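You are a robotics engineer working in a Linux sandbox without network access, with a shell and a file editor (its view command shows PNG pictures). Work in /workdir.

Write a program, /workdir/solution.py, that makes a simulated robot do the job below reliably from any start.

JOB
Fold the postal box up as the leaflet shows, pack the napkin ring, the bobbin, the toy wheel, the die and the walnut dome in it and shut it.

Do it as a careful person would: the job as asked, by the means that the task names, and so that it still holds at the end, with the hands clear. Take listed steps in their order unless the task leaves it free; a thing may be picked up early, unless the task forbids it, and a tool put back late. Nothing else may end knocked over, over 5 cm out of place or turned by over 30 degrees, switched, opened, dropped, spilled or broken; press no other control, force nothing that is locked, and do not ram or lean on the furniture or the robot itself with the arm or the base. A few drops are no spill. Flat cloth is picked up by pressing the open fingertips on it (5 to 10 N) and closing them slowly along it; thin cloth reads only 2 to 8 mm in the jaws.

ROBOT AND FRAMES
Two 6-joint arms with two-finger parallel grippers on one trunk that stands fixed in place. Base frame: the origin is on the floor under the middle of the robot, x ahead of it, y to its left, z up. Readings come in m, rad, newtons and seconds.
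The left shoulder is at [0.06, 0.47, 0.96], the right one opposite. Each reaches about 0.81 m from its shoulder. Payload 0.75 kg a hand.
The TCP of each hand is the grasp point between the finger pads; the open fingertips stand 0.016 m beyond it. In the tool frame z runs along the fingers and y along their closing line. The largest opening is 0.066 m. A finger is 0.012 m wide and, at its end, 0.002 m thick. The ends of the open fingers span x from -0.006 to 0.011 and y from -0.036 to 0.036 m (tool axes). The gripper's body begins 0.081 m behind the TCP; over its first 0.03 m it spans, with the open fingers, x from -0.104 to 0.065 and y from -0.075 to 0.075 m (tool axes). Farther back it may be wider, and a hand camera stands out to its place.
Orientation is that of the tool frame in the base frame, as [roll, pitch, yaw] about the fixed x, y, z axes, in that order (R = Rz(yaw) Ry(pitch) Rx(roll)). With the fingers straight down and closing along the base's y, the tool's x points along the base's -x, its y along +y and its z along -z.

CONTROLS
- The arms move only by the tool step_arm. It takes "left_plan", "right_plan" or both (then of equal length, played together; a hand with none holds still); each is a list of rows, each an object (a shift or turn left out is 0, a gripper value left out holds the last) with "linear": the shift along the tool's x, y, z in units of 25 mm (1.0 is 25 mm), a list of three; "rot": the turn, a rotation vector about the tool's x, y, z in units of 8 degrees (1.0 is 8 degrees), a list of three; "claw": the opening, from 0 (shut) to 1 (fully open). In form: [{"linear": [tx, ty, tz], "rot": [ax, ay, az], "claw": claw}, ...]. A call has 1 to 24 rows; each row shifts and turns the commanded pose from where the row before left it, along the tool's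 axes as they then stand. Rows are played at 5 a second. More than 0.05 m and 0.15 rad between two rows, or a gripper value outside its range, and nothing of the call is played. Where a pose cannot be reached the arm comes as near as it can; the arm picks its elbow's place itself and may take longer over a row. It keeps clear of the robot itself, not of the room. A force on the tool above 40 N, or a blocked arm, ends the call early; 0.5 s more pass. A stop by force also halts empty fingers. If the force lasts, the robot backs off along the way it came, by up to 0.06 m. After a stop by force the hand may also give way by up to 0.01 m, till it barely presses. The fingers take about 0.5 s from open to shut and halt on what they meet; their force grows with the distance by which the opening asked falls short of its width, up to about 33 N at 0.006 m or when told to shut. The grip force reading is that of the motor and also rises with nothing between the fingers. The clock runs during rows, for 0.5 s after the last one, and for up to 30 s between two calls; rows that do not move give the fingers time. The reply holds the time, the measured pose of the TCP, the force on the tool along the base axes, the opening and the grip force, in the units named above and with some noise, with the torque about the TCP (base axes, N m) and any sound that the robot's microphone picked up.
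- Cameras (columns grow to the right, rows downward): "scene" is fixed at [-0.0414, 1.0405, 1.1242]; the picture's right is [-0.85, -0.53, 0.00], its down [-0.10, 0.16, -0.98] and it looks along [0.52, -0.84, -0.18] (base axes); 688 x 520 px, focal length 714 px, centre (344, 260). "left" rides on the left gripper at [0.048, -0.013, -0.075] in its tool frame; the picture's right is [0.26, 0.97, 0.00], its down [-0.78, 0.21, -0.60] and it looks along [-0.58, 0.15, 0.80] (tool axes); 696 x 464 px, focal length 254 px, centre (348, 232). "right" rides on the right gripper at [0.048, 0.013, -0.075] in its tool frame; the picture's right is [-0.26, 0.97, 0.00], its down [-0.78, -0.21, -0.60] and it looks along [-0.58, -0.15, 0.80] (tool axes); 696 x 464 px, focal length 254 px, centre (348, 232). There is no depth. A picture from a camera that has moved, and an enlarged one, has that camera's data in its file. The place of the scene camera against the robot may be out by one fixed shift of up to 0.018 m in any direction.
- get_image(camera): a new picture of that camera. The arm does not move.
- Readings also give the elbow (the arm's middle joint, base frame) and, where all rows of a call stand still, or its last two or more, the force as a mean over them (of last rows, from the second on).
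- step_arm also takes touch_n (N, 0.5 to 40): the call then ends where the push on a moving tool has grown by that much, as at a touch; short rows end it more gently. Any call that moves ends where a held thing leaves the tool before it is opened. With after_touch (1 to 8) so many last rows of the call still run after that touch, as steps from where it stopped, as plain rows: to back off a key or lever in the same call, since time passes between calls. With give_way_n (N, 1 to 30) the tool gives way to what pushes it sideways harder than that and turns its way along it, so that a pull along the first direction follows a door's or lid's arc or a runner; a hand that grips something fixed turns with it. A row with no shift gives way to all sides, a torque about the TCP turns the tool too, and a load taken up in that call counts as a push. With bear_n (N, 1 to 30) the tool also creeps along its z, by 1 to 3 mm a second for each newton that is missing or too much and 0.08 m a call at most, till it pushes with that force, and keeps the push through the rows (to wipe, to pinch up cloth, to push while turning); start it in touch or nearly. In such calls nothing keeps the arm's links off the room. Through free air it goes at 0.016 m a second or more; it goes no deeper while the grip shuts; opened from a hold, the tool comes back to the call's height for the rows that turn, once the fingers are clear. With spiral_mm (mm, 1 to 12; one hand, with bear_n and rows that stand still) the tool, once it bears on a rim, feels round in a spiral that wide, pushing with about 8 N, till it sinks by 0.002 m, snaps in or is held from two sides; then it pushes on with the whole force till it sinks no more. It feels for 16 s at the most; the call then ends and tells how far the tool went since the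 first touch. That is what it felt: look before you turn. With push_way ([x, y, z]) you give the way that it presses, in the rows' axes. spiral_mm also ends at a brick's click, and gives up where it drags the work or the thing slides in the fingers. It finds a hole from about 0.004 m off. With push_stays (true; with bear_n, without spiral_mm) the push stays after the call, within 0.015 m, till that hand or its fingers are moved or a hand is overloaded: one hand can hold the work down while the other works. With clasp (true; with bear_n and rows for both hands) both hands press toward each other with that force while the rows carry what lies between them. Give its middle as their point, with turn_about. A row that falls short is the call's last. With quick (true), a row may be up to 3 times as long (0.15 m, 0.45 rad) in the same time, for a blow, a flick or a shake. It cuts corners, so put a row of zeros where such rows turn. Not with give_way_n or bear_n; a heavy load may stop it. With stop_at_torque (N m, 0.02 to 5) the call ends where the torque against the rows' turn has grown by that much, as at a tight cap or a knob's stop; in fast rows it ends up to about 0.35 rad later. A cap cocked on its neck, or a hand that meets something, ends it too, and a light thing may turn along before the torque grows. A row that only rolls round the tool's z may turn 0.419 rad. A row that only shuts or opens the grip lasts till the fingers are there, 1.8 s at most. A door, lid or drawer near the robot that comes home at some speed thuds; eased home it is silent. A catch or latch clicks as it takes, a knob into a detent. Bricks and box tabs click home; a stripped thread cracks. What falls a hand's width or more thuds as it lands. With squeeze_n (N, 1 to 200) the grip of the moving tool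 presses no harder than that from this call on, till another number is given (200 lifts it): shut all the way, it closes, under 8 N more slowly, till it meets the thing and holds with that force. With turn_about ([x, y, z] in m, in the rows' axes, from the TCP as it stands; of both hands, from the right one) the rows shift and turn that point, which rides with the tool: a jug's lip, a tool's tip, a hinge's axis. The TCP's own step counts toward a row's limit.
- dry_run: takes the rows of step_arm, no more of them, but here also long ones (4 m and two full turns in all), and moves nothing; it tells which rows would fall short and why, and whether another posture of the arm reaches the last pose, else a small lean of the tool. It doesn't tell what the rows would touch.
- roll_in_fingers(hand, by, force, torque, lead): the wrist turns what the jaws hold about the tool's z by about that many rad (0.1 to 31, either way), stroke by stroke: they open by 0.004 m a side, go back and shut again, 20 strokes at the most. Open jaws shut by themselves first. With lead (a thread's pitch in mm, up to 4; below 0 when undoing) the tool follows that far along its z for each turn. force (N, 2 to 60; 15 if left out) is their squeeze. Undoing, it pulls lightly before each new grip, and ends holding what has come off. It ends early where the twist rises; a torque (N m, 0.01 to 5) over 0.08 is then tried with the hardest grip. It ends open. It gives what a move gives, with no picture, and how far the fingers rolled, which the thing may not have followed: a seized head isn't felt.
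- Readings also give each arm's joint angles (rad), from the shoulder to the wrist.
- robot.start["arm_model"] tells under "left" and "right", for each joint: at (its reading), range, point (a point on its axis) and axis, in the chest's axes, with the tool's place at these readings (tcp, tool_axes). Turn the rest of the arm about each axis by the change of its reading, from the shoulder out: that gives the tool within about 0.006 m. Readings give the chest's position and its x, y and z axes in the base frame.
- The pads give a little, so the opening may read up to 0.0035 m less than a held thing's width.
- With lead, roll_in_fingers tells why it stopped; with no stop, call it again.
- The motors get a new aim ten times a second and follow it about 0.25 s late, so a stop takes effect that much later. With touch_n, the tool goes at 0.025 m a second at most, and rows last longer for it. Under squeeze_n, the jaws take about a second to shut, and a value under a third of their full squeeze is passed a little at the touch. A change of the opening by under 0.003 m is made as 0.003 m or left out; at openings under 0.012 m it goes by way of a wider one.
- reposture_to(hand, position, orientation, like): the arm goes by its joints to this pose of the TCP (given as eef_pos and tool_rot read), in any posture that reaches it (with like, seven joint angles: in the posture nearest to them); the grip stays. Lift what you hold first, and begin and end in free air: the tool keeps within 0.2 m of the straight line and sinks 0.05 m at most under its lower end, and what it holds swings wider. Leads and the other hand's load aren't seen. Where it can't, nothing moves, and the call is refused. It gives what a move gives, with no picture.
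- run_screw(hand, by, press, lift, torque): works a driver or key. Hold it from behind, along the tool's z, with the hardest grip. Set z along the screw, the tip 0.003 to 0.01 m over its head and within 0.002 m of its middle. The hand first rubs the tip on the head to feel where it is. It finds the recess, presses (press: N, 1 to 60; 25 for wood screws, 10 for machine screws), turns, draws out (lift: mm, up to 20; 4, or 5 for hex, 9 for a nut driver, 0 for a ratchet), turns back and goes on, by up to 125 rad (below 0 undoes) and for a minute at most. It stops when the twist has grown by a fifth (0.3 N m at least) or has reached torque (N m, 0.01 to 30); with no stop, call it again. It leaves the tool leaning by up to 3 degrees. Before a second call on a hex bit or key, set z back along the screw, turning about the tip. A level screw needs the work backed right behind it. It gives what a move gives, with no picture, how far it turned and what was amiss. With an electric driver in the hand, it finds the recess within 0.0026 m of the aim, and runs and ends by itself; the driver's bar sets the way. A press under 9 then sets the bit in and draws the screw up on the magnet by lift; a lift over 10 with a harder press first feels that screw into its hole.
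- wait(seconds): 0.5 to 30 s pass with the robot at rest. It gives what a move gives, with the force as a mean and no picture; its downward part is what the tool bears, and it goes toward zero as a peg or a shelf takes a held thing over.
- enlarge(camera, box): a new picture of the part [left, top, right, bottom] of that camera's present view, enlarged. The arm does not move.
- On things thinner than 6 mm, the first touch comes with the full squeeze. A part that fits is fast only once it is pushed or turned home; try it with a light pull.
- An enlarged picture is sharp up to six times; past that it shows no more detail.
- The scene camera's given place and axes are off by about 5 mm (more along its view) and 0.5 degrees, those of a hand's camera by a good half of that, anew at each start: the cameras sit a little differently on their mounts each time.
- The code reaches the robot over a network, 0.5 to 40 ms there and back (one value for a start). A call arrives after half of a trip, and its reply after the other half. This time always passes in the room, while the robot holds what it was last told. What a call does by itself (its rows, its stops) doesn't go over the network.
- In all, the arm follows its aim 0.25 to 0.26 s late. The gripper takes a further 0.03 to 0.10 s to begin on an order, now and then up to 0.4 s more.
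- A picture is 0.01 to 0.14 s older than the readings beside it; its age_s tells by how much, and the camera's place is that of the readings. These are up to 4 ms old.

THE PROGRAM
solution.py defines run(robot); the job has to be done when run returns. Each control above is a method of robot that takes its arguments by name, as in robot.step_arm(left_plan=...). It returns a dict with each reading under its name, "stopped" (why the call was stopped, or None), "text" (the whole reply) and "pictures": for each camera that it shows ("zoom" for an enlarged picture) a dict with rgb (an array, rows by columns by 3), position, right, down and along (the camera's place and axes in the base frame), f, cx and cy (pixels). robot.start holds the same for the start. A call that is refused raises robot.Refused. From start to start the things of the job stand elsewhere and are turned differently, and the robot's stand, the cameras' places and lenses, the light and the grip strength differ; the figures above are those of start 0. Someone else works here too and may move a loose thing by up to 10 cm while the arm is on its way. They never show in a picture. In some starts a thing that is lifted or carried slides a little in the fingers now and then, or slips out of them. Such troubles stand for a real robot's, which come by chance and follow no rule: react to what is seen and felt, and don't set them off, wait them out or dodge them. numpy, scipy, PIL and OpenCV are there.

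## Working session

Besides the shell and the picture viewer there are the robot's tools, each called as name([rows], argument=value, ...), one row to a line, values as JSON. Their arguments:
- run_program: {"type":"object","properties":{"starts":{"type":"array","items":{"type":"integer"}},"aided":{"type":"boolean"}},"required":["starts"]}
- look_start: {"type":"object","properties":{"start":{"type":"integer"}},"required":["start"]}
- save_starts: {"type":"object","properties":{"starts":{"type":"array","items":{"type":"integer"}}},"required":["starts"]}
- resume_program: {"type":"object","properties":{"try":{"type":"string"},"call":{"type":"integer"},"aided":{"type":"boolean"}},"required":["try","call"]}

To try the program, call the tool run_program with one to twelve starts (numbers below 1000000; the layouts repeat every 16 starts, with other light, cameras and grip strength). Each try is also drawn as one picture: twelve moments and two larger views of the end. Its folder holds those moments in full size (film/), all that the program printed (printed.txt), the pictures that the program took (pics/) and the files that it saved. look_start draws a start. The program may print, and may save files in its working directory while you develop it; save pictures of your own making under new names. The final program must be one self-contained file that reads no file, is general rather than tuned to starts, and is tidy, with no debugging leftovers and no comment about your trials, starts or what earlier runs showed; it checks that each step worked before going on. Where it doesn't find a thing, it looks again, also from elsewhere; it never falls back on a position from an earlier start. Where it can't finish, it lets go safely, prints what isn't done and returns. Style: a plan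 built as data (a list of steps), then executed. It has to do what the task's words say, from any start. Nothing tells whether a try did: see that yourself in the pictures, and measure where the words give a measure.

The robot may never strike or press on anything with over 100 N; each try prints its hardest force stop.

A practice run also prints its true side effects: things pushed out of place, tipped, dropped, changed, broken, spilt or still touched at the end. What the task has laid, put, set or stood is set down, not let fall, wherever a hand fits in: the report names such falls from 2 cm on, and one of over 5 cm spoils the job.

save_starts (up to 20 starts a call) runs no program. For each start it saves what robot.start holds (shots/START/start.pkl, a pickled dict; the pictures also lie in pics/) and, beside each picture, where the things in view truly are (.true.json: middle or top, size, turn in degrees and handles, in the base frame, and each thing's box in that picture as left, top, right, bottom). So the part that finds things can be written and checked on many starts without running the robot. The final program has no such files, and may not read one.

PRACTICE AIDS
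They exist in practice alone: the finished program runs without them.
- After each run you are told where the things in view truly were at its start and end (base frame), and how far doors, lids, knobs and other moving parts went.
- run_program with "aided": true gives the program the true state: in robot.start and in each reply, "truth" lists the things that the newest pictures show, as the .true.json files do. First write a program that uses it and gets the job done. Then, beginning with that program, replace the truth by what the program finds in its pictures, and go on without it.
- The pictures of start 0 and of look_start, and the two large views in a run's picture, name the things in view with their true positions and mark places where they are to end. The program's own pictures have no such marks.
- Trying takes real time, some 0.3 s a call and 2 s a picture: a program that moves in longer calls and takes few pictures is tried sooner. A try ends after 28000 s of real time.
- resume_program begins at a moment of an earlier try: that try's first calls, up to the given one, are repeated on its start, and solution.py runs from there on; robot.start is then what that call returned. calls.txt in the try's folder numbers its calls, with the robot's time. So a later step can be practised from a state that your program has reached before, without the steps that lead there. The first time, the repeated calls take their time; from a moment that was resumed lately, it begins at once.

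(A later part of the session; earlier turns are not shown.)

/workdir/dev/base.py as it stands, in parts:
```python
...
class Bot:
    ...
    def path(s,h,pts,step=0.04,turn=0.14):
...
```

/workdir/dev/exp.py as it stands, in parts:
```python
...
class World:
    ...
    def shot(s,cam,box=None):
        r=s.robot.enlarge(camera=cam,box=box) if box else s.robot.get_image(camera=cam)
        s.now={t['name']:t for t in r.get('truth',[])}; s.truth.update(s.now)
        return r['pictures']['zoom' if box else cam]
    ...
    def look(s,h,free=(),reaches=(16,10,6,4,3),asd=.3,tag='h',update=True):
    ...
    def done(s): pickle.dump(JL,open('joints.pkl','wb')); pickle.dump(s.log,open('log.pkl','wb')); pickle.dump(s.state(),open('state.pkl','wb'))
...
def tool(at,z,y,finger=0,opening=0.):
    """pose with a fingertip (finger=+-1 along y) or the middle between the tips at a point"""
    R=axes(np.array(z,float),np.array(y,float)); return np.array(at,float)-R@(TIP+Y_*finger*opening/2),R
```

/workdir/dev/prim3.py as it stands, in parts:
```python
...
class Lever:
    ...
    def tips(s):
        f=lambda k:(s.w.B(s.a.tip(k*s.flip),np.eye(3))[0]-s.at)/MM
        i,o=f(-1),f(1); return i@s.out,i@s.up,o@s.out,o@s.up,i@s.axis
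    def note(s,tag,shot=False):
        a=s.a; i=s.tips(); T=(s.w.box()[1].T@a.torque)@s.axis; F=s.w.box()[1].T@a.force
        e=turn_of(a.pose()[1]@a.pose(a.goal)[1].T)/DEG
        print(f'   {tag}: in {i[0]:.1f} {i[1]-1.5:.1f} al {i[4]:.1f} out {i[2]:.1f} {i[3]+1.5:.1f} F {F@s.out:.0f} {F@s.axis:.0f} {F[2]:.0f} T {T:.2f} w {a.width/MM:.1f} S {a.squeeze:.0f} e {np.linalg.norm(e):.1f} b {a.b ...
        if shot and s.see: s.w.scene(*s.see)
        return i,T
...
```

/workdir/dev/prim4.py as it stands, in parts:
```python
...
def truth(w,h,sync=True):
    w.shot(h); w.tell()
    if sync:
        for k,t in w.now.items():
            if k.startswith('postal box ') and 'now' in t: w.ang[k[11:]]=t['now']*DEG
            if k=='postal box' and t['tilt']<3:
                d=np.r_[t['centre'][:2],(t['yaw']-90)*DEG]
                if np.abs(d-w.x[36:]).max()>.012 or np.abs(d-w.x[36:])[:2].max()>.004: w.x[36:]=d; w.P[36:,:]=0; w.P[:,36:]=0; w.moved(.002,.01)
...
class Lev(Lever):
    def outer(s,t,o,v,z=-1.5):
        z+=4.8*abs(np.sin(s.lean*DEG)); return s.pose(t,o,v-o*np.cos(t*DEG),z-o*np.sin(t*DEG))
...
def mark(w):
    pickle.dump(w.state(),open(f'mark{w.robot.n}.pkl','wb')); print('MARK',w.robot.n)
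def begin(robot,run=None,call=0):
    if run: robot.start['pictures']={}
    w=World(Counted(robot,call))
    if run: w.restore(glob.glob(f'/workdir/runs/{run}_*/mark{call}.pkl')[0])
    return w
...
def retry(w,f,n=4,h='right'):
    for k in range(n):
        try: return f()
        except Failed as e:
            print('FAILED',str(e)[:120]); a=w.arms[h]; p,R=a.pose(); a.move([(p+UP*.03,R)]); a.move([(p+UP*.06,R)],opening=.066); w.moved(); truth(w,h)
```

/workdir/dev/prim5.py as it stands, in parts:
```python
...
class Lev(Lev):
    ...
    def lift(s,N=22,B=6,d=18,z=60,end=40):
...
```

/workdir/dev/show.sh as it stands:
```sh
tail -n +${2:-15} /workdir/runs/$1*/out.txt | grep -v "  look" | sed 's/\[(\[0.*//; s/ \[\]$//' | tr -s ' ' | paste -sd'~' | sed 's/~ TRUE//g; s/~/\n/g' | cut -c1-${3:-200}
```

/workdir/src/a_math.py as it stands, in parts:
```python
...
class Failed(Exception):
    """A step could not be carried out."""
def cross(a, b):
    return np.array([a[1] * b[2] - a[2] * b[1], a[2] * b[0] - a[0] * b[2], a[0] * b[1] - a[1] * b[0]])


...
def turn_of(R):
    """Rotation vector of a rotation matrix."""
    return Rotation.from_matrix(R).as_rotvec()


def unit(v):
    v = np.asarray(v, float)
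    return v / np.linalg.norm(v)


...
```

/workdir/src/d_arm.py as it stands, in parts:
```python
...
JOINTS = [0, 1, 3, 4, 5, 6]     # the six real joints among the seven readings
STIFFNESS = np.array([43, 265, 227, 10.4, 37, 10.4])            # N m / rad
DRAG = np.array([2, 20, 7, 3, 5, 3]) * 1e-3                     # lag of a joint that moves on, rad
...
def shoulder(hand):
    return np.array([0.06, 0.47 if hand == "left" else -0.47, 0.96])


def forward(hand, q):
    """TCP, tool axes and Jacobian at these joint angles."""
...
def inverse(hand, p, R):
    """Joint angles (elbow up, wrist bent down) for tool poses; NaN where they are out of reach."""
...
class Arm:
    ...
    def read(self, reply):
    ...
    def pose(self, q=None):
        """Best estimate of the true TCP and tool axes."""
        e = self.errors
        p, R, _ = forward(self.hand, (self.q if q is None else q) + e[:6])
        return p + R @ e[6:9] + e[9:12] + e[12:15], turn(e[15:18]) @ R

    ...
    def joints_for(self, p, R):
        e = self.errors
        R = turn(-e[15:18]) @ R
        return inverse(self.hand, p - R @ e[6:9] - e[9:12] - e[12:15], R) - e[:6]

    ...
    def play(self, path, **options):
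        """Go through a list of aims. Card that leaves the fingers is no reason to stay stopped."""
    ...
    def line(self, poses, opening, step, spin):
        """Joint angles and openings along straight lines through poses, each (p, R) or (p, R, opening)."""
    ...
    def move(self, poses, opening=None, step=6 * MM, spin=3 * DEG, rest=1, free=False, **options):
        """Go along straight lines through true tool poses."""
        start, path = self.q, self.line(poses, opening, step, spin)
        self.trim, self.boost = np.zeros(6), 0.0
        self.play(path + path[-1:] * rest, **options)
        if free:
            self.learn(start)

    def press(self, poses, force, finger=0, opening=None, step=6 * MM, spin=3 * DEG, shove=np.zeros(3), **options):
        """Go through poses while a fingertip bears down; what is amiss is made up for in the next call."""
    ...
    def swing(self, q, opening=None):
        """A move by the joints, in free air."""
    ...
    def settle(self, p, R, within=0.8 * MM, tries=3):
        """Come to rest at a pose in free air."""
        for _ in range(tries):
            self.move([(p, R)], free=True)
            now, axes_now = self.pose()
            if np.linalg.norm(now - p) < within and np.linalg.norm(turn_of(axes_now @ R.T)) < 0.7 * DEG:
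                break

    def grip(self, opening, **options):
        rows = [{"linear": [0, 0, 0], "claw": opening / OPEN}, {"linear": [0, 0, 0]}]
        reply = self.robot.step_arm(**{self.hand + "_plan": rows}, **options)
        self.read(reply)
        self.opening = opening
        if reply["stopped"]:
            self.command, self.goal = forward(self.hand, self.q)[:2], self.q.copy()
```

```bash
cd /workdir; bash dev/show.sh 039 1 220
```

```text
LIFT lid flap {}  {} 
 touch: in -17.2 -0.3 al -0.2 out 38.2 -0.1 F -5 7 10 T 0.19 w 55.4 S 0 e 0.2 b 1 
 press: in -17.0 -0.7 al -0.3 out 39.6 0.3 F -3 -0 27 T -0.94 w 56.6 S 2 e 1.2 b -0 
 sq phi 0.3 slip -0.0 box [0.534, -0.336, 0.742]: in -15.8 -0.9 al -0.5 out 34.6 0.2 F -6 2 26 T -0.67 w 50.4 S 15 e 1.4 b -2 
 t -1.0 phi 2.8 slip -0.3 box [0.534, -0.336, 0.742]: in -16.0 -1.1 al -0.4 out 34.4 1.4 F -1 -7 24 T -0.75 w 50.4 S 14 e 1.0 b -7 
 t 1.0 phi 4.8 slip 0.3 box [0.534, -0.336, 0.742]: in -15.8 -0.5 al -0.5 out 34.3 3.2 F -0 -6 19 T -0.66 w 50.1 S 14 e 0.9 b -9 
 t 3.0 phi 6.4 slip 0.5 box [0.534, -0.336, 0.742]: in -15.7 -0.7 al -0.4 out 34.1 4.3 F 1 -7 18 T -0.66 w 49.9 S 13 e 0.7 b -11 
 t 5.0 phi 9.4 slip 0.7 box [0.534, -0.336, 0.742]: in -15.8 -0.7 al -0.5 out 34.0 6.3 F 2 -6 20 T -0.65 w 49.9 S 12 e 0.7 b -14 
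 t 7.0 phi 0.3 slip 6.6 box [0.534, -0.337, 0.742]: in -14.3 -0.5 al -0.6 out 26.0 6.8 F -1 -1 19 T -0.43 w 40.5 S 0 e 1.6 b -14 
 open: in -14.7 0.4 al 0.5 out 33.1 8.7 F -3 4 1 T -0.02 w 48.1 S 0 e 1.0 b -6  {} 
MARK 45
LIFT right side {}  {} 
 touch: in -16.9 0.2 al 0.1 out 48.2 0.4 F 3 -3 8 T 0.02 w 65.1 S 0 e 0.2 b 2 
 press: in -17.0 0.3 al 0.0 out 48.1 0.5 F -2 -1 20 T -0.04 w 65.1 S 0 e 0.3 b 4 
 sq phi 0.1 slip 0.2 box [0.532, -0.336, 0.741]: in -14.3 -0.2 al 0.2 out 44.5 0.3 F -2 -1 23 T -0.61 w 58.9 S 14 e 0.3 b 6 
 t -1.0 phi 2.3 slip 0.3 box [0.532, -0.336, 0.741]: in -14.3 -0.1 al -0.4 out 44.6 2.1 F -1 -2 21 T -0.87 w 58.9 S 14 e 0.2 b 14 
 t 1.0 phi 4.3 slip 0.5 box [0.531, -0.337, 0.741]: in -14.0 0.2 al -0.1 out 44.9 3.7 F -4 -1 28 T -1.17 w 58.9 S 14 e 0.5 b 14 
 t 3.0 phi 7.8 slip 0.4 box [0.531, -0.337, 0.741]: in -14.1 0.1 al -0.2 out 44.5 6.2 F 1 -0 25 T -1.11 w 58.7 S 14 e 0.2 b 14 
 t 5.0 phi 10.6 slip 0.3 box [0.531, -0.337, 0.741]: in -13.8 0.1 al -0.3 out 44.4 8.3 F 3 0 27 T -1.11 w 58.4 S 13 e 0.2 b 14 
 t 7.0 phi 13.1 slip 0.4 box [0.531, -0.337, 0.741]: in -14.0 -0.1 al -0.2 out 43.7 10.2 F 6 -1 29 T -1.13 w 58.2 S 12 e 0.3 b 14 
 t 9.0 phi 0.1 slip 10.7 box [0.529, -0.337, 0.741]: in -11.8 0.3 al -0.3 out 37.5 10.8 F -2 -0 26 T -0.66 w 49.9 S 1 e 0.4 b 14 
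 open: in -12.0 -0.2 al -0.0 out 43.7 11.7 F -0 0 22 T -0.42 w 56.4 S 0 e 0.2 b 2  {'right front ear': 1} 
MARK 72
```

```bash
cd /workdir; cat > solution.py <<'E'
import sys; sys.path.insert(0,'/workdir/dev')
from prim5 import *
class Pr(Lev):
    def phi(s,tag):
        s.w.shot(s.h); n=s.w.now; f=n.get('postal box '+s.name,{}).get('now',np.nan); i=s.tips()
        s.note(f'{tag} phi {f:.1f} slip {i[3]+1.5-s.L*np.sin(f*DEG)-1.5*(1-np.cos(f*DEG)):.1f} c {s.a.opening/MM:.1f}')
    def stroke(s,t0,N,B,f0,end=40):
        a,L=s.a,s.L; a.press([a.pose(a.goal)],N,-s.flip*.6); a.grip(a.width-16*MM,squeeze_n=14); s.phi('sq'); v=s.tips()[0]; t=t0; a.opening=a.width-2.6*MM
        for t in (0,3,5.5,8,11,14,18,22,27,33,40):
            b=a.boost; c=a.opening
            want=a.width-(4.5 if t<15 else 3.5)*MM
            if t>1 and want<c-.8*MM: c=min(want,c-3.05*MM)
            a.play([(a.joints_for(*s.pose(x,a.width/MM,v)),c,N,-s.flip) for x in (t-1.2,t)],squeeze_n=200); s.phi(f't {t}')
            if a.squeeze<3: break
        o=a.width/MM; a.opening=a.width+MM; v=s.tips()[0]
        a.press([(*s.pose(t,min(66,o+k),v),min(66,o+k)*MM) for k in (4,7.5)],12,-s.flip); s.note('open')
        return t,v
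def run(robot):
    w=begin(robot,'026',20); a=w.arms['right']; h='right'
    try:
        for n,al,fl,le,end in (('lid flap',0,-1,0,11),('right side',0,1,0,13)):
            retry(w,lambda:Pr(w,n,al,fl,le).lift(N=24,end=end,d=22),1); mark(w)
    except Failed as e: print('FAILED',e)
    finally: w.done()
E
```

```text
(no output)
```

resume_program(try="026_start14", call=20, aided=true)

```text
start 14: the program ran to its end; ended at 80 s after 49 calls; force stops 1, the hardest at 41 N; side effects: none; picture: runs/040_start14/film.png
truly, at the start (base frame, m): postal box middle [0.531, -0.196, 0.741], turned -175.0 degrees; napkin ring middle [0.456, 0.033, 0.754], turned -90.0 degrees; postal box inside top [0.531, -0.197, 0.743], turned -175.0 degrees; bobbin middle [0.549, 0.169, 0.756], turned -86.0 degrees; toy wheel middle [0.604, 0.059, 0.75], turned -82.0 degrees; die middle [0.572, 0.23, 0.755], turned -72.0 degrees; walnut dome middle [0.642, 0.137, 0.754], turned -84.0 degrees; postal box right side middle [0.428, -0.205, 0.741], turned to 0.0 degrees (shut 90.0, open 0.0); postal box right front ear middle [0.418, -0.095, 0.741], turned to -0.0 degrees (shut 90.0, open 0.0); postal box right back ear middle [0.438, -0.312, 0.741], turned to 0.0 degrees (shut 90.0, open 0.0); postal box front wall middle [0.521, -0.088, 0.741], turned to -0.0 degrees (shut 90.0, open 0.0); postal box wall top middle [0.519, -0.063, 0.741], turned to 0.0 degrees (shut 90.0, open 0.0); postal box inner wall middle [0.517, -0.039, 0.741], turned to 0.0 degrees (shut 90.0, open 0.0); postal box back wall middle [0.54, -0.304, 0.741], turned to -0.0 degrees (shut 90.0, open 0.0); brass corner pin middle [0.347, 0.433, 0.788], turned -90.0 degrees; brass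 corner pin middle [0.299, 0.433, 0.788], turned -90.0 degrees
truly, at the end (base frame, m): postal box middle [0.539, -0.333, 0.741], turned -172.0 degrees; napkin ring middle [0.456, 0.033, 0.754], turned -90.0 degrees; postal box inside top [0.539, -0.335, 0.743], turned -172.0 degrees; bobbin middle [0.549, 0.169, 0.756], turned -86.0 degrees; toy wheel middle [0.604, 0.059, 0.75], turned -82.0 degrees; die middle [0.572, 0.23, 0.755], turned -72.0 degrees; walnut dome middle [0.642, 0.137, 0.754], turned -84.0 degrees; postal box right side middle [0.437, -0.347, 0.743], turned to 3.8 degrees (shut 90.0, open 0.0); postal box right back ear middle [0.452, -0.454, 0.743], turned to 0.4 degrees (shut 90.0, open 0.0); postal box right front ear middle [0.422, -0.238, 0.743], turned to 0.3 degrees (shut 90.0, open 0.0); postal box front wall middle [0.524, -0.226, 0.742], turned to 0.4 degrees (shut 90.0, open 0.0); postal box back wall middle [0.554, -0.44, 0.742], turned to 0.1 degrees (shut 90.0, open 0.0); postal box wall top middle [0.52, -0.201, 0.742], turned to -0.1 degrees (shut 90.0, open 0.0); postal box inner wall middle [0.517, -0.177, 0.742], turned to -0.0 degrees (shut 90.0, open 0.0); postal box left side middle [0.641, -0.319, 0.742], turned to 0.3 degrees (shut 90.0, open 0.0); postal box right lid wing middle [0.476, -0.558, 0.742], turned to 0.3 degrees (shut 90.0, open 0.0)
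truly, parts that move: postal box right side turns from 90 (shut) to 0 (open) degrees: 0 at the start, 0 to 19.1 on the way, 3.8 at the end; postal box right front ear turns from 90 (shut) to 0 (open) degrees: -0 at the start, -0 to 0.4 on the way, 0.3 at the end; postal box right back ear turns from 90 (shut) to 0 (open) degrees: 0 at the start, 0 to 0.4 on the way, 0.4 at the end; postal box front wall turns from 90 (shut) to 0 (open) degrees: -0 at the start, -0 to 0.4 on the way, 0.4 at the end; postal box wall top turns from 90 (shut) to 0 (open) degrees: 0 at the start, -0.1 to 0 on the way, -0.1 at the end; postal box inner wall turns from 90 (shut) to 0 (open) degrees: 0 at the start, 0 to 0 on the way, -0 at the end; postal box back wall turns from 90 (shut) to 0 (open) degrees: -0 at the start, -0.1 to 0.2 on the way, 0.1 at the end; postal box left back ear turns from 90 (shut) to 0 (open) degrees: 0.3 at the start, 0.3 to 0.4 on the way, 0.4 at the end
```

```bash
cd /workdir; bash dev/show.sh 040 1 220
```

```text
LIFT lid flap {}  {} 
 touch: in -20.7 -0.2 al 0.6 out 38.9 -0.1 F -2 2 10 T 0.07 w 59.6 S 0 e 0.2 b 1 
 press: in -20.5 -0.7 al 0.4 out 40.0 0.3 F -2 -3 28 T -1.05 w 60.5 S 2 e 1.2 b -1 
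 sq phi 0.6 slip -0.0 c 44.5: in -19.6 -1.0 al 0.2 out 34.5 0.4 F -6 5 26 T -0.81 w 54.1 S 11 e 1.6 b -2 
 t 0 phi 5.1 slip 0.0 c 51.5: in -16.1 -0.6 al 0.4 out 32.7 3.1 F -1 -5 22 T -0.77 w 48.8 S 12 e 1.3 b -2 
 t 3 phi 8.2 slip 0.2 c 44.3: in -16.1 -0.5 al 0.6 out 32.4 5.0 F 4 -6 20 T -0.66 w 48.5 S 11 e 0.7 b -2 
 t 5.5 phi 10.2 slip 0.6 c 44.3: in -16.1 -0.5 al 0.4 out 32.0 6.7 F 7 -7 18 T -0.58 w 48.3 S 11 e 0.7 b -2 
 t 8 phi 0.4 slip 7.4 c 44.3: in -15.9 -0.4 al 0.6 out 27.7 7.6 F 6 -5 20 T -0.48 w 43.9 S 0 e 1.8 b -2 
 open: in -17.3 -0.3 al 0.7 out 33.4 8.7 F -1 6 11 T -0.16 w 51.1 S 0 e 1.9 b 4  {} 
MARK 43
LIFT right side {}  {} 
 touch: in -18.4 0.4 al -0.1 out 47.0 0.1 F 0 -1 11 T 0.46 w 65.5 S 1 e 0.3 b 1 
 press: in -17.4 -0.0 al -0.1 out 47.1 0.2 F -2 -2 16 T -0.27 w 64.6 S 0 e 0.1 b 6 
 sq phi 0.3 slip -0.1 c 48.6: in -15.2 -0.2 al -0.3 out 44.5 0.2 F -1 -1 24 T -0.86 w 59.8 S 15 e 0.2 b 7 
 t 0 phi 4.9 slip -0.4 c 57.2: in -9.8 -0.1 al -0.3 out 43.7 3.3 F 3 -1 24 T -0.93 w 53.6 S 15 e 0.6 b 7 
 t 3 phi 9.3 slip -0.3 c 49.1: in -10.1 -0.1 al 0.1 out 43.2 6.6 F 11 -3 30 T -0.92 w 53.4 S 14 e 1.0 b 7 
 t 5.5 phi 12.0 slip -0.5 c 49.1: in -10.0 -0.3 al -0.2 out 42.8 8.4 F 12 -2 30 T -0.94 w 53.1 S 15 e 0.7 b 7 
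 t 8 phi 15.3 slip -0.4 c 49.1: in -10.2 -0.1 al -0.3 out 42.1 11.0 F 14 -2 31 T -0.95 w 52.9 S 13 e 0.8 b 7 
 t 11 phi 19.1 slip -0.4 c 49.1: in -10.3 -0.1 al -0.2 out 41.3 13.7 F 16 -3 32 T -0.87 w 52.7 S 12 e 0.9 b 7 
FAILED the right arm was stopped in row 2 (right hand): the force on the tool passed its limit at 41 N (the readings are from a {'right side': 4} 
MARK 69
```

```bash
cd /workdir; cat > solution.py <<'E'
import sys; sys.path.insert(0,'/workdir/dev')
from prim5 import *
class Pr(Lev):
    def phi(s,tag):
        s.w.shot(s.h); n=s.w.now; f=n.get('postal box '+s.name,{}).get('now',np.nan); i=s.tips()
        s.note(f'{tag} phi {f:.1f} slip {i[3]+1.5-s.L*np.sin(f*DEG)-1.5*(1-np.cos(f*DEG)):.1f} c {s.a.opening/MM:.1f}')
    def stroke(s,t0,N,B,f0,end=40):
        a,L=s.a,s.L; c=a.width-9*MM; a.grip(c,squeeze_n=200); s.phi('sq'); v=s.tips()[0]; t=t0
        for le in ((12,0,-12,0,12,0) if end else ()):
            s.lean=le; a.press([s.pose(t0,a.width/MM,v)],N,-s.flip*.4,spin=4*DEG); s.phi(f'lean {le}')
        for t in (0,3,5.5,8,11,14,18,24):
            c=a.opening
            if t in (3,8,14): c-=3.05*MM
            a.play([(a.joints_for(*s.pose(x,a.width/MM,v)),c,N+4,-s.flip) for x in (t-1.2,t)]); s.phi(f't {t}')
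            if a.squeeze<3: break
        o=a.width/MM; a.opening=a.width+MM; v=s.tips()[0]
        a.press([(*s.pose(t,min(66,o+k),v),min(66,o+k)*MM) for k in (4,7.5)],12,-s.flip); s.note('open')
        return t,v
def run(robot):
    w=begin(robot,'026',20); a=w.arms['right']; h='right'
    try:
        for n,al,fl,le,end in (('lid flap',0,-1,0,1),('inner wall',0,1,0,0)):
            retry(w,lambda:Pr(w,n,al,fl,le).lift(N=26,end=end,d=24),1); mark(w)
    except Failed as e: print('FAILED',e)
    finally: w.done()
E
```

```text
(no output)
```

resume_program(try="026_start14", call=20, aided=true)

```text
start 14: the program ran to its end; ended at 70 s after 45 calls; force stops 0; side effects: none; picture: runs/041_start14/film.png
truly, at the start (base frame, m): postal box middle [0.531, -0.196, 0.741], turned -175.0 degrees; napkin ring middle [0.456, 0.033, 0.754], turned -90.0 degrees; postal box inside top [0.531, -0.197, 0.743], turned -175.0 degrees; bobbin middle [0.549, 0.169, 0.756], turned -86.0 degrees; toy wheel middle [0.604, 0.059, 0.75], turned -82.0 degrees; die middle [0.572, 0.23, 0.755], turned -72.0 degrees; walnut dome middle [0.642, 0.137, 0.754], turned -84.0 degrees; postal box right side middle [0.428, -0.205, 0.741], turned to 0.0 degrees (shut 90.0, open 0.0); postal box right front ear middle [0.418, -0.095, 0.741], turned to -0.0 degrees (shut 90.0, open 0.0); postal box right back ear middle [0.438, -0.312, 0.741], turned to 0.0 degrees (shut 90.0, open 0.0); postal box front wall middle [0.521, -0.088, 0.741], turned to -0.0 degrees (shut 90.0, open 0.0); postal box wall top middle [0.519, -0.063, 0.741], turned to 0.0 degrees (shut 90.0, open 0.0); postal box inner wall middle [0.517, -0.039, 0.741], turned to 0.0 degrees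 (shut 90.0, open 0.0); postal box back wall middle [0.54, -0.304, 0.741], turned to -0.0 degrees (shut 90.0, open 0.0); brass corner pin middle [0.347, 0.433, 0.788], turned -90.0 degrees; brass corner pin middle [0.299, 0.433, 0.788], turned -90.0 degrees
truly, at the end (base frame, m): postal box middle [0.528, -0.332, 0.742], turned -172.0 degrees; napkin ring middle [0.456, 0.033, 0.754], turned -90.0 degrees; postal box inside top [0.529, -0.334, 0.743], turned -172.0 degrees; bobbin middle [0.549, 0.169, 0.756], turned -86.0 degrees; toy wheel middle [0.604, 0.059, 0.75], turned -82.0 degrees; die middle [0.572, 0.23, 0.755], turned -72.0 degrees; walnut dome middle [0.642, 0.137, 0.754], turned -84.0 degrees; postal box inner wall middle [0.507, -0.176, 0.743], turned to 1.3 degrees (shut 90.0, open 0.0); postal box wall top middle [0.51, -0.2, 0.742], turned to 1.4 degrees (shut 90.0, open 0.0); postal box front wall middle [0.514, -0.225, 0.742], turned to -0.0 degrees (shut 90.0, open 0.0); postal box right front ear middle [0.411, -0.237, 0.742], turned to 0.3 degrees (shut 90.0, open 0.0); postal box left front ear middle [0.615, -0.209, 0.742], turned to 0.3 degrees (shut 90.0, open 0.0); postal box right side middle [0.426, -0.346, 0.742], turned to 0.3 degrees (shut 90.0, open 0.0); postal box left side middle [0.631, -0.318, 0.742], turned to 0.3 degrees (shut 90.0, open 0.0); postal box back wall middle [0.543, -0.44, 0.742], turned to -0.0 degrees (shut 90.0, open 0.0); leaflet middle [0.795, -0.18, 0.873], turned -88.0 degrees
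truly, parts that move: postal box right side turns from 90 (shut) to 0 (open) degrees: 0 at the start, 0 to 0.3 on the way, 0.3 at the end; postal box right front ear turns from 90 (shut) to 0 (open) degrees: -0 at the start, -0 to 0.3 on the way, 0.3 at the end; postal box right back ear turns from 90 (shut) to 0 (open) degrees: 0 at the start, 0 to 0.4 on the way, 0.4 at the end; postal box front wall turns from 90 (shut) to 0 (open) degrees: -0 at the start, -0.1 to 0.3 on the way, -0 at the end; postal box wall top turns from 90 (shut) to 0 (open) degrees: 0 at the start, -0.1 to 3.1 on the way, 1.4 at the end; postal box inner wall turns from 90 (shut) to 0 (open) degrees: 0 at the start, 0 to 2.4 on the way, 1.3 at the end; postal box back wall turns from 90 (shut) to 0 (open) degrees: -0 at the start, -0.2 to -0 on the way, -0 at the end; postal box left back ear turns from 90 (shut) to 0 (open) degrees: 0.3 at the start, 0.3 to 0.4 on the way, 0.4 at the end
```

```bash
cd /workdir; bash dev/show.sh 041 1 220
```

```text
LIFT lid flap {}  {} 
 touch: in -22.9 -0.1 al 0.3 out 38.7 0.1 F -0 -0 11 T 0.06 w 61.6 S 0 e 0.2 b 1 
 press: in -22.7 -0.7 al 0.2 out 39.5 0.7 F -3 -1 29 T -1.10 w 62.3 S 2 e 1.4 b -1 
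 sq phi 0.4 slip 0.8 c 53.3: in -21.4 -0.6 al 0.0 out 35.0 1.1 F -6 4 28 T -0.78 w 56.4 S 9 e 1.7 b -1 
 lean 12 phi 0.7 slip 0.2 c 53.3: in -18.7 -0.1 al -1.6 out 35.6 0.6 F -5 13 23 T -0.05 w 54.3 S 3 e 1.5 b 6 
 lean 0 phi 0.6 slip 0.4 c 53.3: in -17.7 -0.6 al -3.4 out 35.9 0.7 F 1 -8 8 T -0.31 w 53.6 S 1 e 1.4 b 12 
 lean -12 phi 1.7 slip 0.9 c 53.3: in -19.7 0.5 al 2.8 out 33.9 1.9 F 5 -17 25 T -0.72 w 53.6 S 0 e 1.7 b 7 
 lean 0 phi 0.0 slip -0.3 c 53.3: in -19.7 -0.5 al 4.6 out 33.8 -0.3 F -5 9 27 T 0.58 w 53.6 S 0 e 0.6 b 12 
 lean 12 phi 0.0 slip 0.5 c 53.3: in -18.6 0.9 al 0.9 out 33.9 0.5 F -8 21 29 T 0.75 w 52.7 S 0 e 3.2 b 14 
 lean 0 phi 0.0 slip 1.3 c 53.3: in -19.2 -0.1 al -6.1 out 34.2 1.3 F 4 -8 4 T -0.20 w 53.4 S 0 e 2.3 b 14 
 t 0 phi 0.1 slip 3.4 c 53.3: in -19.4 -0.3 al -2.7 out 33.7 3.5 F 3 -12 14 T -0.50 w 53.1 S 0 e 1.4 b 14 
 open: in -22.3 3.2 al -0.3 out 38.2 5.7 F -3 4 1 T -0.01 w 60.5 S 0 e 0.8 b 14  {} 
MARK 48
LIFT inner wall {}  {} 
 touch: in -21.1 -0.9 al -1.6 out 44.8 -1.1 F -3 -6 12 T -0.22 w 66.0 S 0 e 0.4 b 0 
 press: in -21.3 -1.3 al -1.2 out 44.6 -0.3 F -2 -1 35 T -1.35 w 66.0 S 0 e 1.1 b -5 
 sq phi 0.1 slip -0.1 c 57.0: in -20.4 -1.3 al -0.9 out 40.3 -0.0 F -4 -1 34 T -1.24 w 60.7 S 12 e 1.4 b -5 
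 t 0 phi 2.4 slip 1.5 c 57.0: in -20.2 -1.2 al -0.9 out 40.3 3.2 F -5 -1 29 T -1.16 w 60.5 S 12 e 1.7 b -5 
 t 3 phi 1.3 slip 4.5 c 54.0: in -14.5 -1.4 al -0.9 out 39.4 5.4 F -1 -0 27 T -0.90 w 54.1 S 1 e 1.5 b -5 
 open: in -15.1 -1.1 al -0.9 out 46.9 5.2 F -5 -9 11 T -0.26 w 62.1 S 0 e 0.6 b 1  {'inner wall': 1, 'wall top': 1} 
MARK 65
```

```bash
cd /workdir; python - <<'E'
import sys; sys.path.insert(0,'/workdir/dev')
from exp import *
D=[];T=[];Q=[];run=[]
for r in range(30,42):
    for f in glob.glob(f'runs/{r:03d}_*/joints.pkl'):
        for j in pickle.load(open(f,'rb')):
            if 'T' not in j or np.isnan(j['cmd']).any(): continue
            p,R,J=forward(j['h'],j['q']); D.append(j['cmd']-j['q']); T.append(-J.T@np.r_[j['F'],j['T']]); Q.append(j['q']); run.append(r)
D=np.array(D);T=np.array(T);run=np.array(run)
print(len(D))
for k in range(6):
    ok=(np.abs(D[:,k])<.3)&(np.abs(D).max(1)>1e-4)
    A=np.c_[D[ok,k],np.ones(ok.sum())]
    f=least_squares(lambda x:A@x-T[ok,k],[10,0],loss='cauchy',f_scale=.1)
    print(k,f.x.round(2),'rms',np.median(np.abs(f.fun)).round(3),'range',np.percentile(D[ok,k]*1e3,[2,50,98]).round())
i=np.flatnonzero(run==41)
for k in list(i[3:7])+list(i[-11:-2]): print((D[k]*1e3).round(),T[k].round(2),(STIFFNESS*D[k]).round(2))
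E
```

```text
273
0 [17.97 -0.14] rms 0.208 range [-7.  1.  8.]
1 [36.41  0.41] rms 1.011 range [-38.  10.  70.]
2 [33.83  0.51] rms 1.102 range [-40.   1.  24.]
3 [5.63 0.01] rms 0.087 range [-29.  -5.  25.]
4 [6.65 0.04] rms 0.599 range [-16.  -1.  31.]
5 [ 2.08 -0.  ] rms 0.042 range [-20.   4.  21.]
[  1.  -5.   9. -11. -10.   6.] [-0.16  0.6   0.13 -0.07 -0.24 -0.01] [ 0.05 -1.37  1.99 -0.12 -0.38  0.06]
[  1.  11.   9. -17. -10.   7.] [-0.23  5.98  2.89 -0.09 -0.18 -0.05] [ 0.05  2.97  1.95 -0.18 -0.35  0.07]
[ -6.  41.  18. -36. -13.  -4.] [-1.47 15.25  6.93 -1.61 -1.01 -0.17] [-0.26 10.84  4.08 -0.37 -0.48 -0.04]
[  4.  65. -43.  -4.  17.   8.] [ 0.57  9.76  2.    0.26 -3.76  0.03] [ 0.18 17.14 -9.84 -0.04  0.62  0.09]
[  4. -24. -55. -15.  34.   6.] [-0.24 -1.49 -0.98 -0.11 -0.09 -0.04] [  0.16  -6.29 -12.52  -0.16   1.26   0.06]
[  0. -25. -30.   1.  24.  -1.] [0.04 0.49 1.81 0.07 1.31 0.01] [ 0.02 -6.64 -6.81  0.01  0.87 -0.01]
[ -2.  16. -37.   7.  28. -10.] [ 0.02  0.72  0.3   0.02 -0.14  0.02] [-0.09  4.18 -8.47  0.08  1.03 -0.1 ]
[ -4.  16. -40.   8.  31. -17.] [ 0.59 -0.06 -0.79  0.25 -0.62  0.02] [-0.16  4.28 -9.06  0.08  1.15 -0.18]
[ -5.  16. -40.   8.  22. -13.] [-0.04 -0.47 -1.89  0.03 -1.49  0.02] [-0.22  4.35 -9.04  0.09  0.83 -0.14]
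[ -4.  31. -26.  13.  21. -12.] [ 0.38  4.81  0.69  0.36 -1.51 -0.01] [-0.19  8.25 -5.81  0.14  0.79 -0.12]
[  2.  62. -10.  34.  10.  -7.] [ 1.09 17.43  7.56  1.46 -1.61  0.04] [ 0.07 16.44 -2.37  0.36  0.36 -0.07]
[  6.  51. -10.  33.   8.  -8.] [ 1.9  14.05  5.72  1.44 -1.51  0.13] [ 0.25 13.42 -2.22  0.34  0.31 -0.08]
[ -1.  46.  -4.  13.  12. -19.] [ 0.56 13.72  6.33  0.38 -0.72 -0.13] [-0.05 12.28 -0.89  0.14  0.44 -0.2 ]
```

```bash
cd /workdir; python - <<'E'
import sys; sys.path.insert(0,'/workdir/dev')
from exp import *
D=[];T=[];M=[]
for r in range(30,42):
    for f in glob.glob(f'runs/{r:03d}_*/joints.pkl'):
        last=None
        for j in pickle.load(open(f,'rb')):
            if 'T' not in j or np.isnan(j['cmd']).any(): last=None; continue
            p,R,J=forward(j['h'],j['q']); d=j['cmd']-j['q']; t=-J.T@np.r_[j['F'],j['T']]
            if np.abs(d).max()<1e-6: last=None; continue
            if last is not None: D.append(d-last[0]); T.append(t-last[1]); M.append(np.abs(j['q']-j['q0']).max())
            last=(d,t)
D=np.array(D);T=np.array(T);M=np.array(M)
for k in range(6):
  for ok in (M<.01,(M>=.01)&(M<.1),M>=.1):
    f=least_squares(lambda x:D[ok,k]*x[0]-T[ok,k],[10],loss='soft_l1',f_scale=.1)
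    print(k,ok.sum(),f.x.round(1),'corr',np.corrcoef(D[ok,k],T[ok,k])[0,1].round(2),end=' | ')
  print()
import cv2
im=np.full((600,900,3),255,'u1')
for k in range(6):
    ox,oy=150+300*(k%3),150+300*(k//3); sx=140/np.abs(D[:,k]).max(); sy=140/np.abs(T[:,k]).max()
    cv2.line(im,(ox-140,int(oy+140/sx*STIFFNESS[k]*sy)),(ox+140,int(oy-140/sx*STIFFNESS[k]*sy)),(0,0,255))
    for d,t,m in zip(D[:,k],T[:,k],M): cv2.circle(im,(int(ox+d*sx),int(oy-t*sy)),2,(255,0,0) if m<.1 else (0,160,0),-1)
    cv2.putText(im,f'{k} {140/sx*1e3:.0f}mrad {140/sy:.1f}Nm',(ox-140,oy-130),0,.5,(0,0,0))
cv2.imwrite('/tmp/k.png',im)
E
cat dev/id2.py | head -30
```

```text
0 54 [20.8] corr 0.2 | 0 117 [106.1] corr 0.58 | 0 77 [67.2] corr 0.67 | 
1 54 [239.] corr 0.82 | 1 117 [124.2] corr 0.89 | 1 77 [28.9] corr 0.65 | 
2 54 [284.7] corr 0.93 | 2 117 [276.8] corr 0.87 | 2 77 [99.3] corr 0.75 | 
3 54 [16.2] corr 0.37 | 3 117 [30.2] corr 0.77 | 3 77 [19.6] corr 0.64 | 
4 54 [89.2] corr 0.3 | 4 117 [40.6] corr 0.42 | 4 77 [-0.9] corr 0.02 | 
5 54 [4.] corr 0.35 | 5 117 [2.6] corr 0.28 | 5 77 [4.1] corr 0.6 | 
import sys; sys.path.insert(0,'/workdir/dev')
from exp import *
d=pickle.load(open('/workdir/runs/021_start14/id.pkl','rb'))
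st=pickle.load(open('/workdir/shots/14/start.pkl','rb'))
def grav(h,q):
    p,R,J=forward(h,q); t=np.zeros(6); s=1 if h=='right' else -1
    t[3:]=-9.8*(np.cross(J[3:,3:].T,R@np.array([0,0,.105]))[:,2])
    w=np.array([np.cos(s*q[0]),np.sin(s*q[0]),0])@R[:,2]*.105*9.8
    t[2]=9.8*.43*np.sin(q[1]+q[2])+w; t[1]=t[2]+9.8*.67*np.sin(q[1]+.2); return t
for b in range(0,len(d),32):
    blk=d[b:b+32]; h=blk[0][0]
    tau=np.array([-forward(h,r[5])[2].T@np.r_[r[6],r[7]] for r in blk])
    up=tau[[4,5,6,30,31]].mean(0); dn=tau[14:23].mean(0)
    print(blk[0][:3],'g',grav(h,blk[0][5])[[1,2,4]].round(1),'mid',((up+dn)/2).round(2),'fric',((up-dn)/2).round(2),'sd',tau[14:23].std(0).round(2))
for h in ('right','left'):
    p0=np.array(st[h+'_eef_pos']); R0=Rotation.from_euler('xyz',st[h+'_tool_rot']).as_matrix()
    S=[r for r in d if r[0]==h and r[2]!=-35 and r[1]!=.55]
    tau=np.array([-forward(h,r[5])[2].T@np.r_[r[6],r[7]] for r in S]); G=np.array([grav(h,r[5]) for r in S])
    def res(x):
        T=turn(x[3:6]); out=[]
        for r in S:
            p,R,_=forward(h,r[4]); out.append(inverse(h,p0+x[:3]+T@(p-p0),T@R)-r[5])
        return ((np.array(out)-(tau*x[6:12]-G*x[12])/STIFFNESS)*1e3).ravel()
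    f=least_squares(res,np.zeros(13)); x=f.x
    print(h,(x[:6]*1e3).round(1),'gain',x[6:12].round(2),'sag',x[12].round(2),'rms',f.fun.reshape(-1,6).std(0).round(1))
    print(' cmd rot',Rotation.from_matrix(turn(x[3:6])@R0).as_euler('xyz').round(4)); print(f.fun.reshape(-1,32,6).mean(1).round(1))
```

View /tmp/k.png

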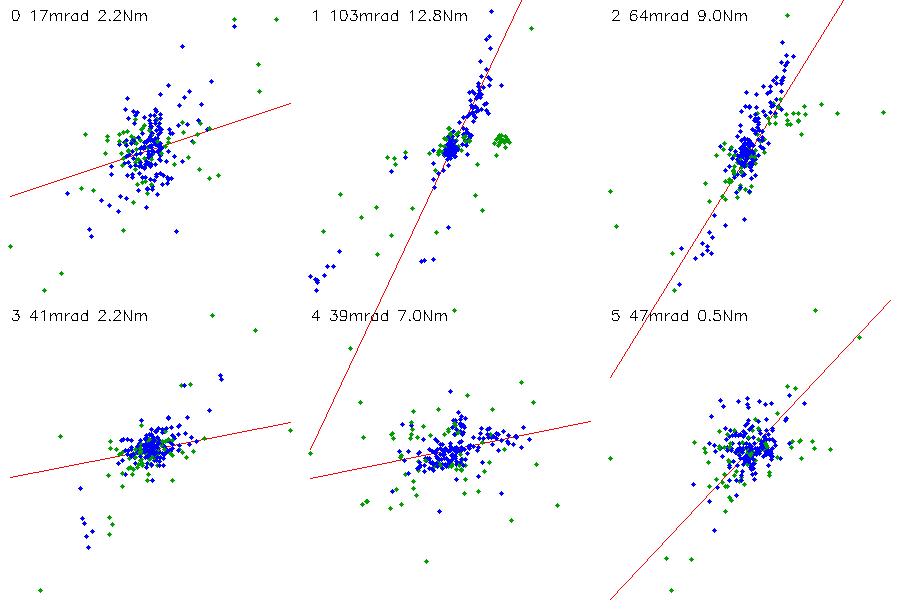

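```bash
cd /workdir; cat > solution.py <<'E'
import sys; sys.path.insert(0,'/workdir/dev')
from prim5 import *
def run(robot):
    w=begin(robot,'026',20); a=w.arms['right']; h='right'; out=[]
    def go(aim,tag):
        p,R,_=forward(h,aim); p0,R0=a.command
        r=w.robot.step_arm(right_plan=[{'linear':(R0.T@(p-p0)/.025).tolist(),'rot':(turn_of(R0.T@R)/8/DEG).tolist()},{'linear':[0,0,0]},{'linear':[0,0,0]}])
        a.read(r); a.command=(p,R); out.append((tag,aim,a.q.copy(),a.force.copy(),a.torque.copy(),r['stopped']))
        if r['stopped']: raise Failed(r['stopped'])
    try:
        at=np.array([.46,-.09,TABLE]); rad=unit((at-shoulder(h))*[1,1,0]); p,R=tool(at,-UP,cross(UP,rad))
        a.swing(a.joints_for(p+UP*.05,R),.066); a.move([(p+UP*.02,R)],free=True); base=inverse(h,*a.command)
        for k,amp in enumerate((4,12,8,8,8,8)):
            for m in (1,2,1,0,-1,-2,-1,0): go(base+np.eye(6)[k]*amp*m*1e-3,('free',k,m))
        a.move([(p,R)],rest=0); a.press([(p,R)],20); a.press([(p,R)],20); w.rep(h,'pressed'); base=inverse(h,*a.command)
        for k,amp in enumerate((5,5,3,8,8,12)):
            for m in (1,2,1,0,-1,-2,-1,0): go(base+np.eye(6)[k]*amp*m*1e-3,('press',k,m))
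    except Failed as e: print('FAILED',e)
    finally: pickle.dump(out,open('id.pkl','wb')); w.done()
E
```

```text
(no output)
```

resume_program(try="026_start14", call=20, aided=true)

```text
start 14: the program ran to its end; ended at 146 s after 102 calls; force stops 0; side effects: none; picture: runs/042_start14/film.png
truly, at the start (base frame, m): postal box middle [0.531, -0.196, 0.741], turned -175.0 degrees; napkin ring middle [0.456, 0.033, 0.754], turned -90.0 degrees; postal box inside top [0.531, -0.197, 0.743], turned -175.0 degrees; bobbin middle [0.549, 0.169, 0.756], turned -86.0 degrees; toy wheel middle [0.604, 0.059, 0.75], turned -82.0 degrees; die middle [0.572, 0.23, 0.755], turned -72.0 degrees; walnut dome middle [0.642, 0.137, 0.754], turned -84.0 degrees; postal box right side middle [0.428, -0.205, 0.741], turned to 0.0 degrees (shut 90.0, open 0.0); postal box right front ear middle [0.418, -0.095, 0.741], turned to -0.0 degrees (shut 90.0, open 0.0); postal box right back ear middle [0.438, -0.312, 0.741], turned to 0.0 degrees (shut 90.0, open 0.0); postal box front wall middle [0.521, -0.088, 0.741], turned to -0.0 degrees (shut 90.0, open 0.0); postal box wall top middle [0.519, -0.063, 0.741], turned to 0.0 degrees (shut 90.0, open 0.0); postal box inner wall middle [0.517, -0.039, 0.741], turned to 0.0 degrees (shut 90.0, open 0.0); postal box back wall middle [0.54, -0.304, 0.741], turned to -0.0 degrees (shut 90.0, open 0.0); brass corner pin middle [0.347, 0.433, 0.788], turned -90.0 degrees; brass corner pin middle [0.299, 0.433, 0.788], turned -90.0 degrees
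truly, at the end (base frame, m): postal box middle [0.534, -0.335, 0.741], turned -171.0 degrees; napkin ring middle [0.456, 0.033, 0.754], turned -90.0 degrees; postal box inside top [0.534, -0.337, 0.743], turned -171.0 degrees; bobbin middle [0.549, 0.169, 0.756], turned -86.0 degrees; toy wheel middle [0.604, 0.059, 0.75], turned -82.0 degrees; die middle [0.572, 0.23, 0.755], turned -72.0 degrees; walnut dome middle [0.642, 0.137, 0.754], turned -84.0 degrees; postal box inner wall middle [0.511, -0.179, 0.742], turned to -0.0 degrees (shut 90.0, open 0.0); postal box wall top middle [0.514, -0.203, 0.742], turned to -0.1 degrees (shut 90.0, open 0.0); postal box front wall middle [0.518, -0.228, 0.742], turned to 0.3 degrees (shut 90.0, open 0.0); postal box right front ear middle [0.416, -0.241, 0.742], turned to 0.3 degrees (shut 90.0, open 0.0); postal box left front ear middle [0.62, -0.211, 0.742], turned to 0.3 degrees (shut 90.0, open 0.0); postal box right side middle [0.432, -0.35, 0.742], turned to 0.3 degrees (shut 90.0, open 0.0); postal box left side middle [0.636, -0.32, 0.742], turned to 0.3 degrees (shut 90.0, open 0.0); brass corner pin middle [0.347, 0.433, 0.788], turned -90.0 degrees; brass corner pin middle [0.299, 0.433, 0.788], turned -90.0 degrees
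truly, parts that move: postal box right side turns from 90 (shut) to 0 (open) degrees: 0 at the start, 0 to 0.3 on the way, 0.3 at the end; postal box right front ear turns from 90 (shut) to 0 (open) degrees: -0 at the start, -0 to 0.3 on the way, 0.3 at the end; postal box right back ear turns from 90 (shut) to 0 (open) degrees: 0 at the start, 0 to 0.4 on the way, 0.4 at the end; postal box front wall turns from 90 (shut) to 0 (open) degrees: -0 at the start, -0 to 0.3 on the way, 0.3 at the end; postal box wall top turns from 90 (shut) to 0 (open) degrees: 0 at the start, -0.1 to 0 on the way, -0.1 at the end; postal box inner wall turns from 90 (shut) to 0 (open) degrees: 0 at the start, 0 to 0 on the way, -0 at the end; postal box back wall turns from 90 (shut) to 0 (open) degrees: -0 at the start, -0 to -0 on the way, 0 at the end; postal box left back ear turns from 90 (shut) to 0 (open) degrees: 0.3 at the start, 0.3 to 0.3 on the way, 0.3 at the end
```

```bash
cd /workdir; cat runs/042*/out.txt; python - <<'E'
import sys; sys.path.insert(0,'/workdir/dev')
from exp import *
d=pickle.load(open(glob.glob('runs/042_*/id.pkl')[0],'rb'))
for b in range(0,len(d),8):
    blk=d[b:b+8]; k=blk[0][0][1]
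    tau=np.array([-forward('right',r[2])[2].T@np.r_[r[3],r[4]] for r in blk]); q=np.array([r[2] for r in blk]); D=np.array([r[1]-r[2] for r in blk])
    print(blk[0][0][:2],'q',((q[:,k]-q[-1,k])*1e3).round(1),'lag',(D[:,k]*1e3).round(0),'tau',tau[:,k].round(2))
    if blk[0][0][0]=='press': print('     others dlag',((D[1]-D[5])*1e3).round(1),'dtau',(tau[1]-tau[5]).round(2))
E
```

```text
pressed tip [254.5  42.5  -1.7] err [-0.1  2.2 -0.3] [ 0.4  0.4 -0.4] F [-8.3 12.8 20.9] T [-0.29  0.43 -0.27] w 65.5 0.2 []
('free', 0) q [ 4.3  9.4  9.4  5.8  1.8 -2.  -2.   0. ] lag [ 5.  4. -0. -1. -1. -1.  3.  5.] tau [ 0.22  0.1   0.06 -0.26  0.07 -0.11 -0.16  0.22]
('free', 1) q [-2.7  4.1  3.8  4.5  5.   0.8 -0.4  0. ] lag [ -2.   3.  -9. -22. -34. -42. -29. -17.] tau [-0.68  0.22  0.4  -0.14 -0.64 -1.02 -0.72  0.34]
('free', 2) q [  9.5   9.4  10.    7.4  -5.6 -10.2 -10.5   0. ] lag [-3.  5. -4. -9. -4. -7.  1. -2.] tau [ 0.9   0.43 -0.23 -0.46 -1.63 -1.5   0.91  1.52]
('free', 3) q [ 7.9 18.8  9.2  9.2  0.2 -9.7 -4.4  0. ] lag [ 5.  2.  4. -4. -3. -1.  1.  5.] tau [ 0.04 -0.03 -0.04 -0.06 -0.06 -0.04 -0.   -0.01]
('free', 4) q [17.2 16.9 13.8 13.3  4.8 -9.2 -8.6  0. ] lag [ -9.  -1.  -6. -13. -13.  -7.   1.   0.] tau [-0.36  0.53 -0.19 -0.99 -0.36  0.13  0.89  0.1 ]
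('free', 5) q [12.1 18.7 17.6 17.6 -1.1 -5.  -5.5  0. ] lag [  2.   3.  -4. -12.  -1.  -5.   3.   6.] tau [ 0.01  0.02 -0.01  0.   -0.01 -0.02 -0.01  0.03]
('press', 0) q [ 0.1  0.   0.   0.  -0.8 -1.  -1.   0. ] lag [  3.   8.   3.  -2.  -6. -11.  -6.  -2.] tau [ 0.08  1.04  0.16 -0.32 -0.92 -1.52 -1.31 -0.7 ]
     others dlag [19.  -1.3  2.3  2.2 -3.   1.2] dtau [ 2.56  3.47  3.43  0.9   1.39 -0.05]
('press', 1) q [ 0.2  0.   0.2  0.  -0.1  0.2  0.2  0. ] lag [36. 42. 36. 32. 27. 21. 26. 32.] tau [10.92 10.02 11.02  8.85  9.84  7.82 10.05  9.51]
     others dlag [ 0.  20.2 -0.   0.  -0.2 -0. ] dtau [ 0.16  2.2  -0.17  0.24 -1.15 -0.04]
('press', 2) q [ 0.4  0.4  0.4  0.4  0.4 -0.6 -0.6  0. ] lag [14. 17. 14. 11.  8.  6.  9. 11.] tau [2.56 4.59 2.84 0.85 2.11 0.17 1.87 3.81]
     others dlag [-0.7  0.3 11.   2.2  0.6  0.4] dtau [-0.26  3.54  4.42 -0.01  2.28  0.08]
('press', 3) q [ 3.3  8.9 11.   7.7  1.2 -2.4 -0.2  0. ] lag [10. 13.  2. -2. -4. -8. -2.  5.] tau [ 0.35  0.53  0.45  0.04 -0.39 -0.71 -0.47  0.56]
     others dlag [  2.8  -1.1   2.7  20.7  -6.3 -30.9] dtau [ 0.71 -2.2  -3.2   1.24 -1.77 -0.53]
('press', 4) q [2.5 2.5 2.5 2.5 2.3 0.1 0.4 0. ] lag [-10.  -2. -10. -18. -25. -31. -23. -15.] tau [-1.38 -0.65 -1.03 -1.92 -2.64 -2.78 -1.96 -1.9 ]
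     others dlag [-0.4 -0.   0.4  0.2 29.6  7.5] dtau [-0.23  0.07  2.19 -0.19  2.13  0.22]
('press', 5) q [ 3.1 10.9 11.8 11.8  6.8  1.9 -0.   0. ] lag [  0.   4.  -8. -20. -27. -35. -21.  -9.] tau [-0.16 -0.04 -0.11 -0.24 -0.33 -0.43 -0.36 -0.27]
     others dlag [-0.1  1.  -1.6 -0.2  2.6 39. ] dtau [-0.15 -3.75 -2.66 -0.02 -0.57  0.39]
```

```bash
cd /workdir; sed -i 's/STIFFNESS = np.array(\[43, 265, 227, 10.4, 37, 10.4\])  /STIFFNESS = np.array([140, 265, 250, 55, 70, 10.4])   /' src/d_arm.py; grep -n "^STIFF" src/d_arm.py
cat > solution.py <<'E'
import sys; sys.path.insert(0,'/workdir/dev')
from prim5 import *
class Pr(Lev):
    def phi(s,tag):
        s.w.shot(s.h); n=s.w.now; f=n.get('postal box '+s.name,{}).get('now',np.nan); i=s.tips()
        if s.name=='inner wall': f+=n['postal box wall top']['now']*47/40
        s.note(f'{tag} phi {f:.1f} slip {i[3]+1.5-s.L*np.sin(f*DEG)-1.5*(1-np.cos(f*DEG)):.1f} c {s.a.opening/MM:.1f}')
    def stroke(s,t0,N,B,f0,end=40):
        a,L=s.a,s.L; a.grip(a.width-11*MM,squeeze_n=11); s.phi('sq'); v=s.tips()[0]; t=t0; c=a.width-4*MM; inward=-s.w.box()[1]@s.out
        for t in (0,3,6,9,13,18,24,32,40):
            if t in (3,9,18,32): c-=3.05*MM
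            if t==40: c-=3.05*MM
            if t==0: a.grip(c,squeeze_n=200)
            a.play([(a.joints_for(*s.pose(x,a.width/MM,v)),c,N if t<20 else N-6,-s.flip,inward*B) for x in (t-1.5,t)]); s.phi(f't {t}')
            if a.squeeze<3: break
        o=a.width/MM; a.opening=a.width+MM; v=s.tips()[0]
        a.press([(*s.pose(t,min(66,o+k),v),min(66,o+k)*MM) for k in (4,7.5)],12,-s.flip); s.note('open')
        return t,v
    def lift(s,N=22,B=6,d=18,z=60,end=40):
        a,w,L=s.a,s.w,s.L; o=min(66,L+d+4); d=o-L-4; f0=w.ang.get(s.name,0)/DEG; t=-np.arcsin(3/o)/DEG
        print('LIFT',s.name); a.swing(a.joints_for(*s.outer(t,o,L+4,z)),o*MM); w.look(s.h,free=s.free,reaches=(24,16,10,6,4,3))
        a.move([s.outer(t,o,L+4,10)],free=True); a.settle(*s.outer(t,o,L+4,8),tries=1); w.look(s.h,free=s.free)
        a.move([s.outer(t,o,L+4)],step=3*MM,rest=0); a.press([s.outer(t,o,L+4)],12,0); s.note('touch')
        a.press([s.outer(t,o,L+4)],N,-s.flip*.4); s.note('press')
        te,v=s.stroke(t,N,B,f0,end)
        oo=a.opening/MM; a.move([s.pose(te,oo,v,12),(*s.pose(0,o,v,z),o*MM)],step=10*MM,spin=5*DEG); truth(w,s.h)
def run(robot):
    w=begin(robot,'026',20); a=w.arms['right']; h='right'
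    try:
        for n,al,fl,le,N in (('lid flap',0,-1,0,28),('inner wall',0,1,0,28),('right side',0,1,0,22)):
            retry(w,lambda:Pr(w,n,al,fl,le).lift(N=N,B=2*(N>25),d=24),1); mark(w)
    except Failed as e: print('FAILED',e)
    finally: w.done()
E
```

```text
6:STIFFNESS = np.array([140, 265, 250, 55, 70, 10.4])             # N m / rad
```

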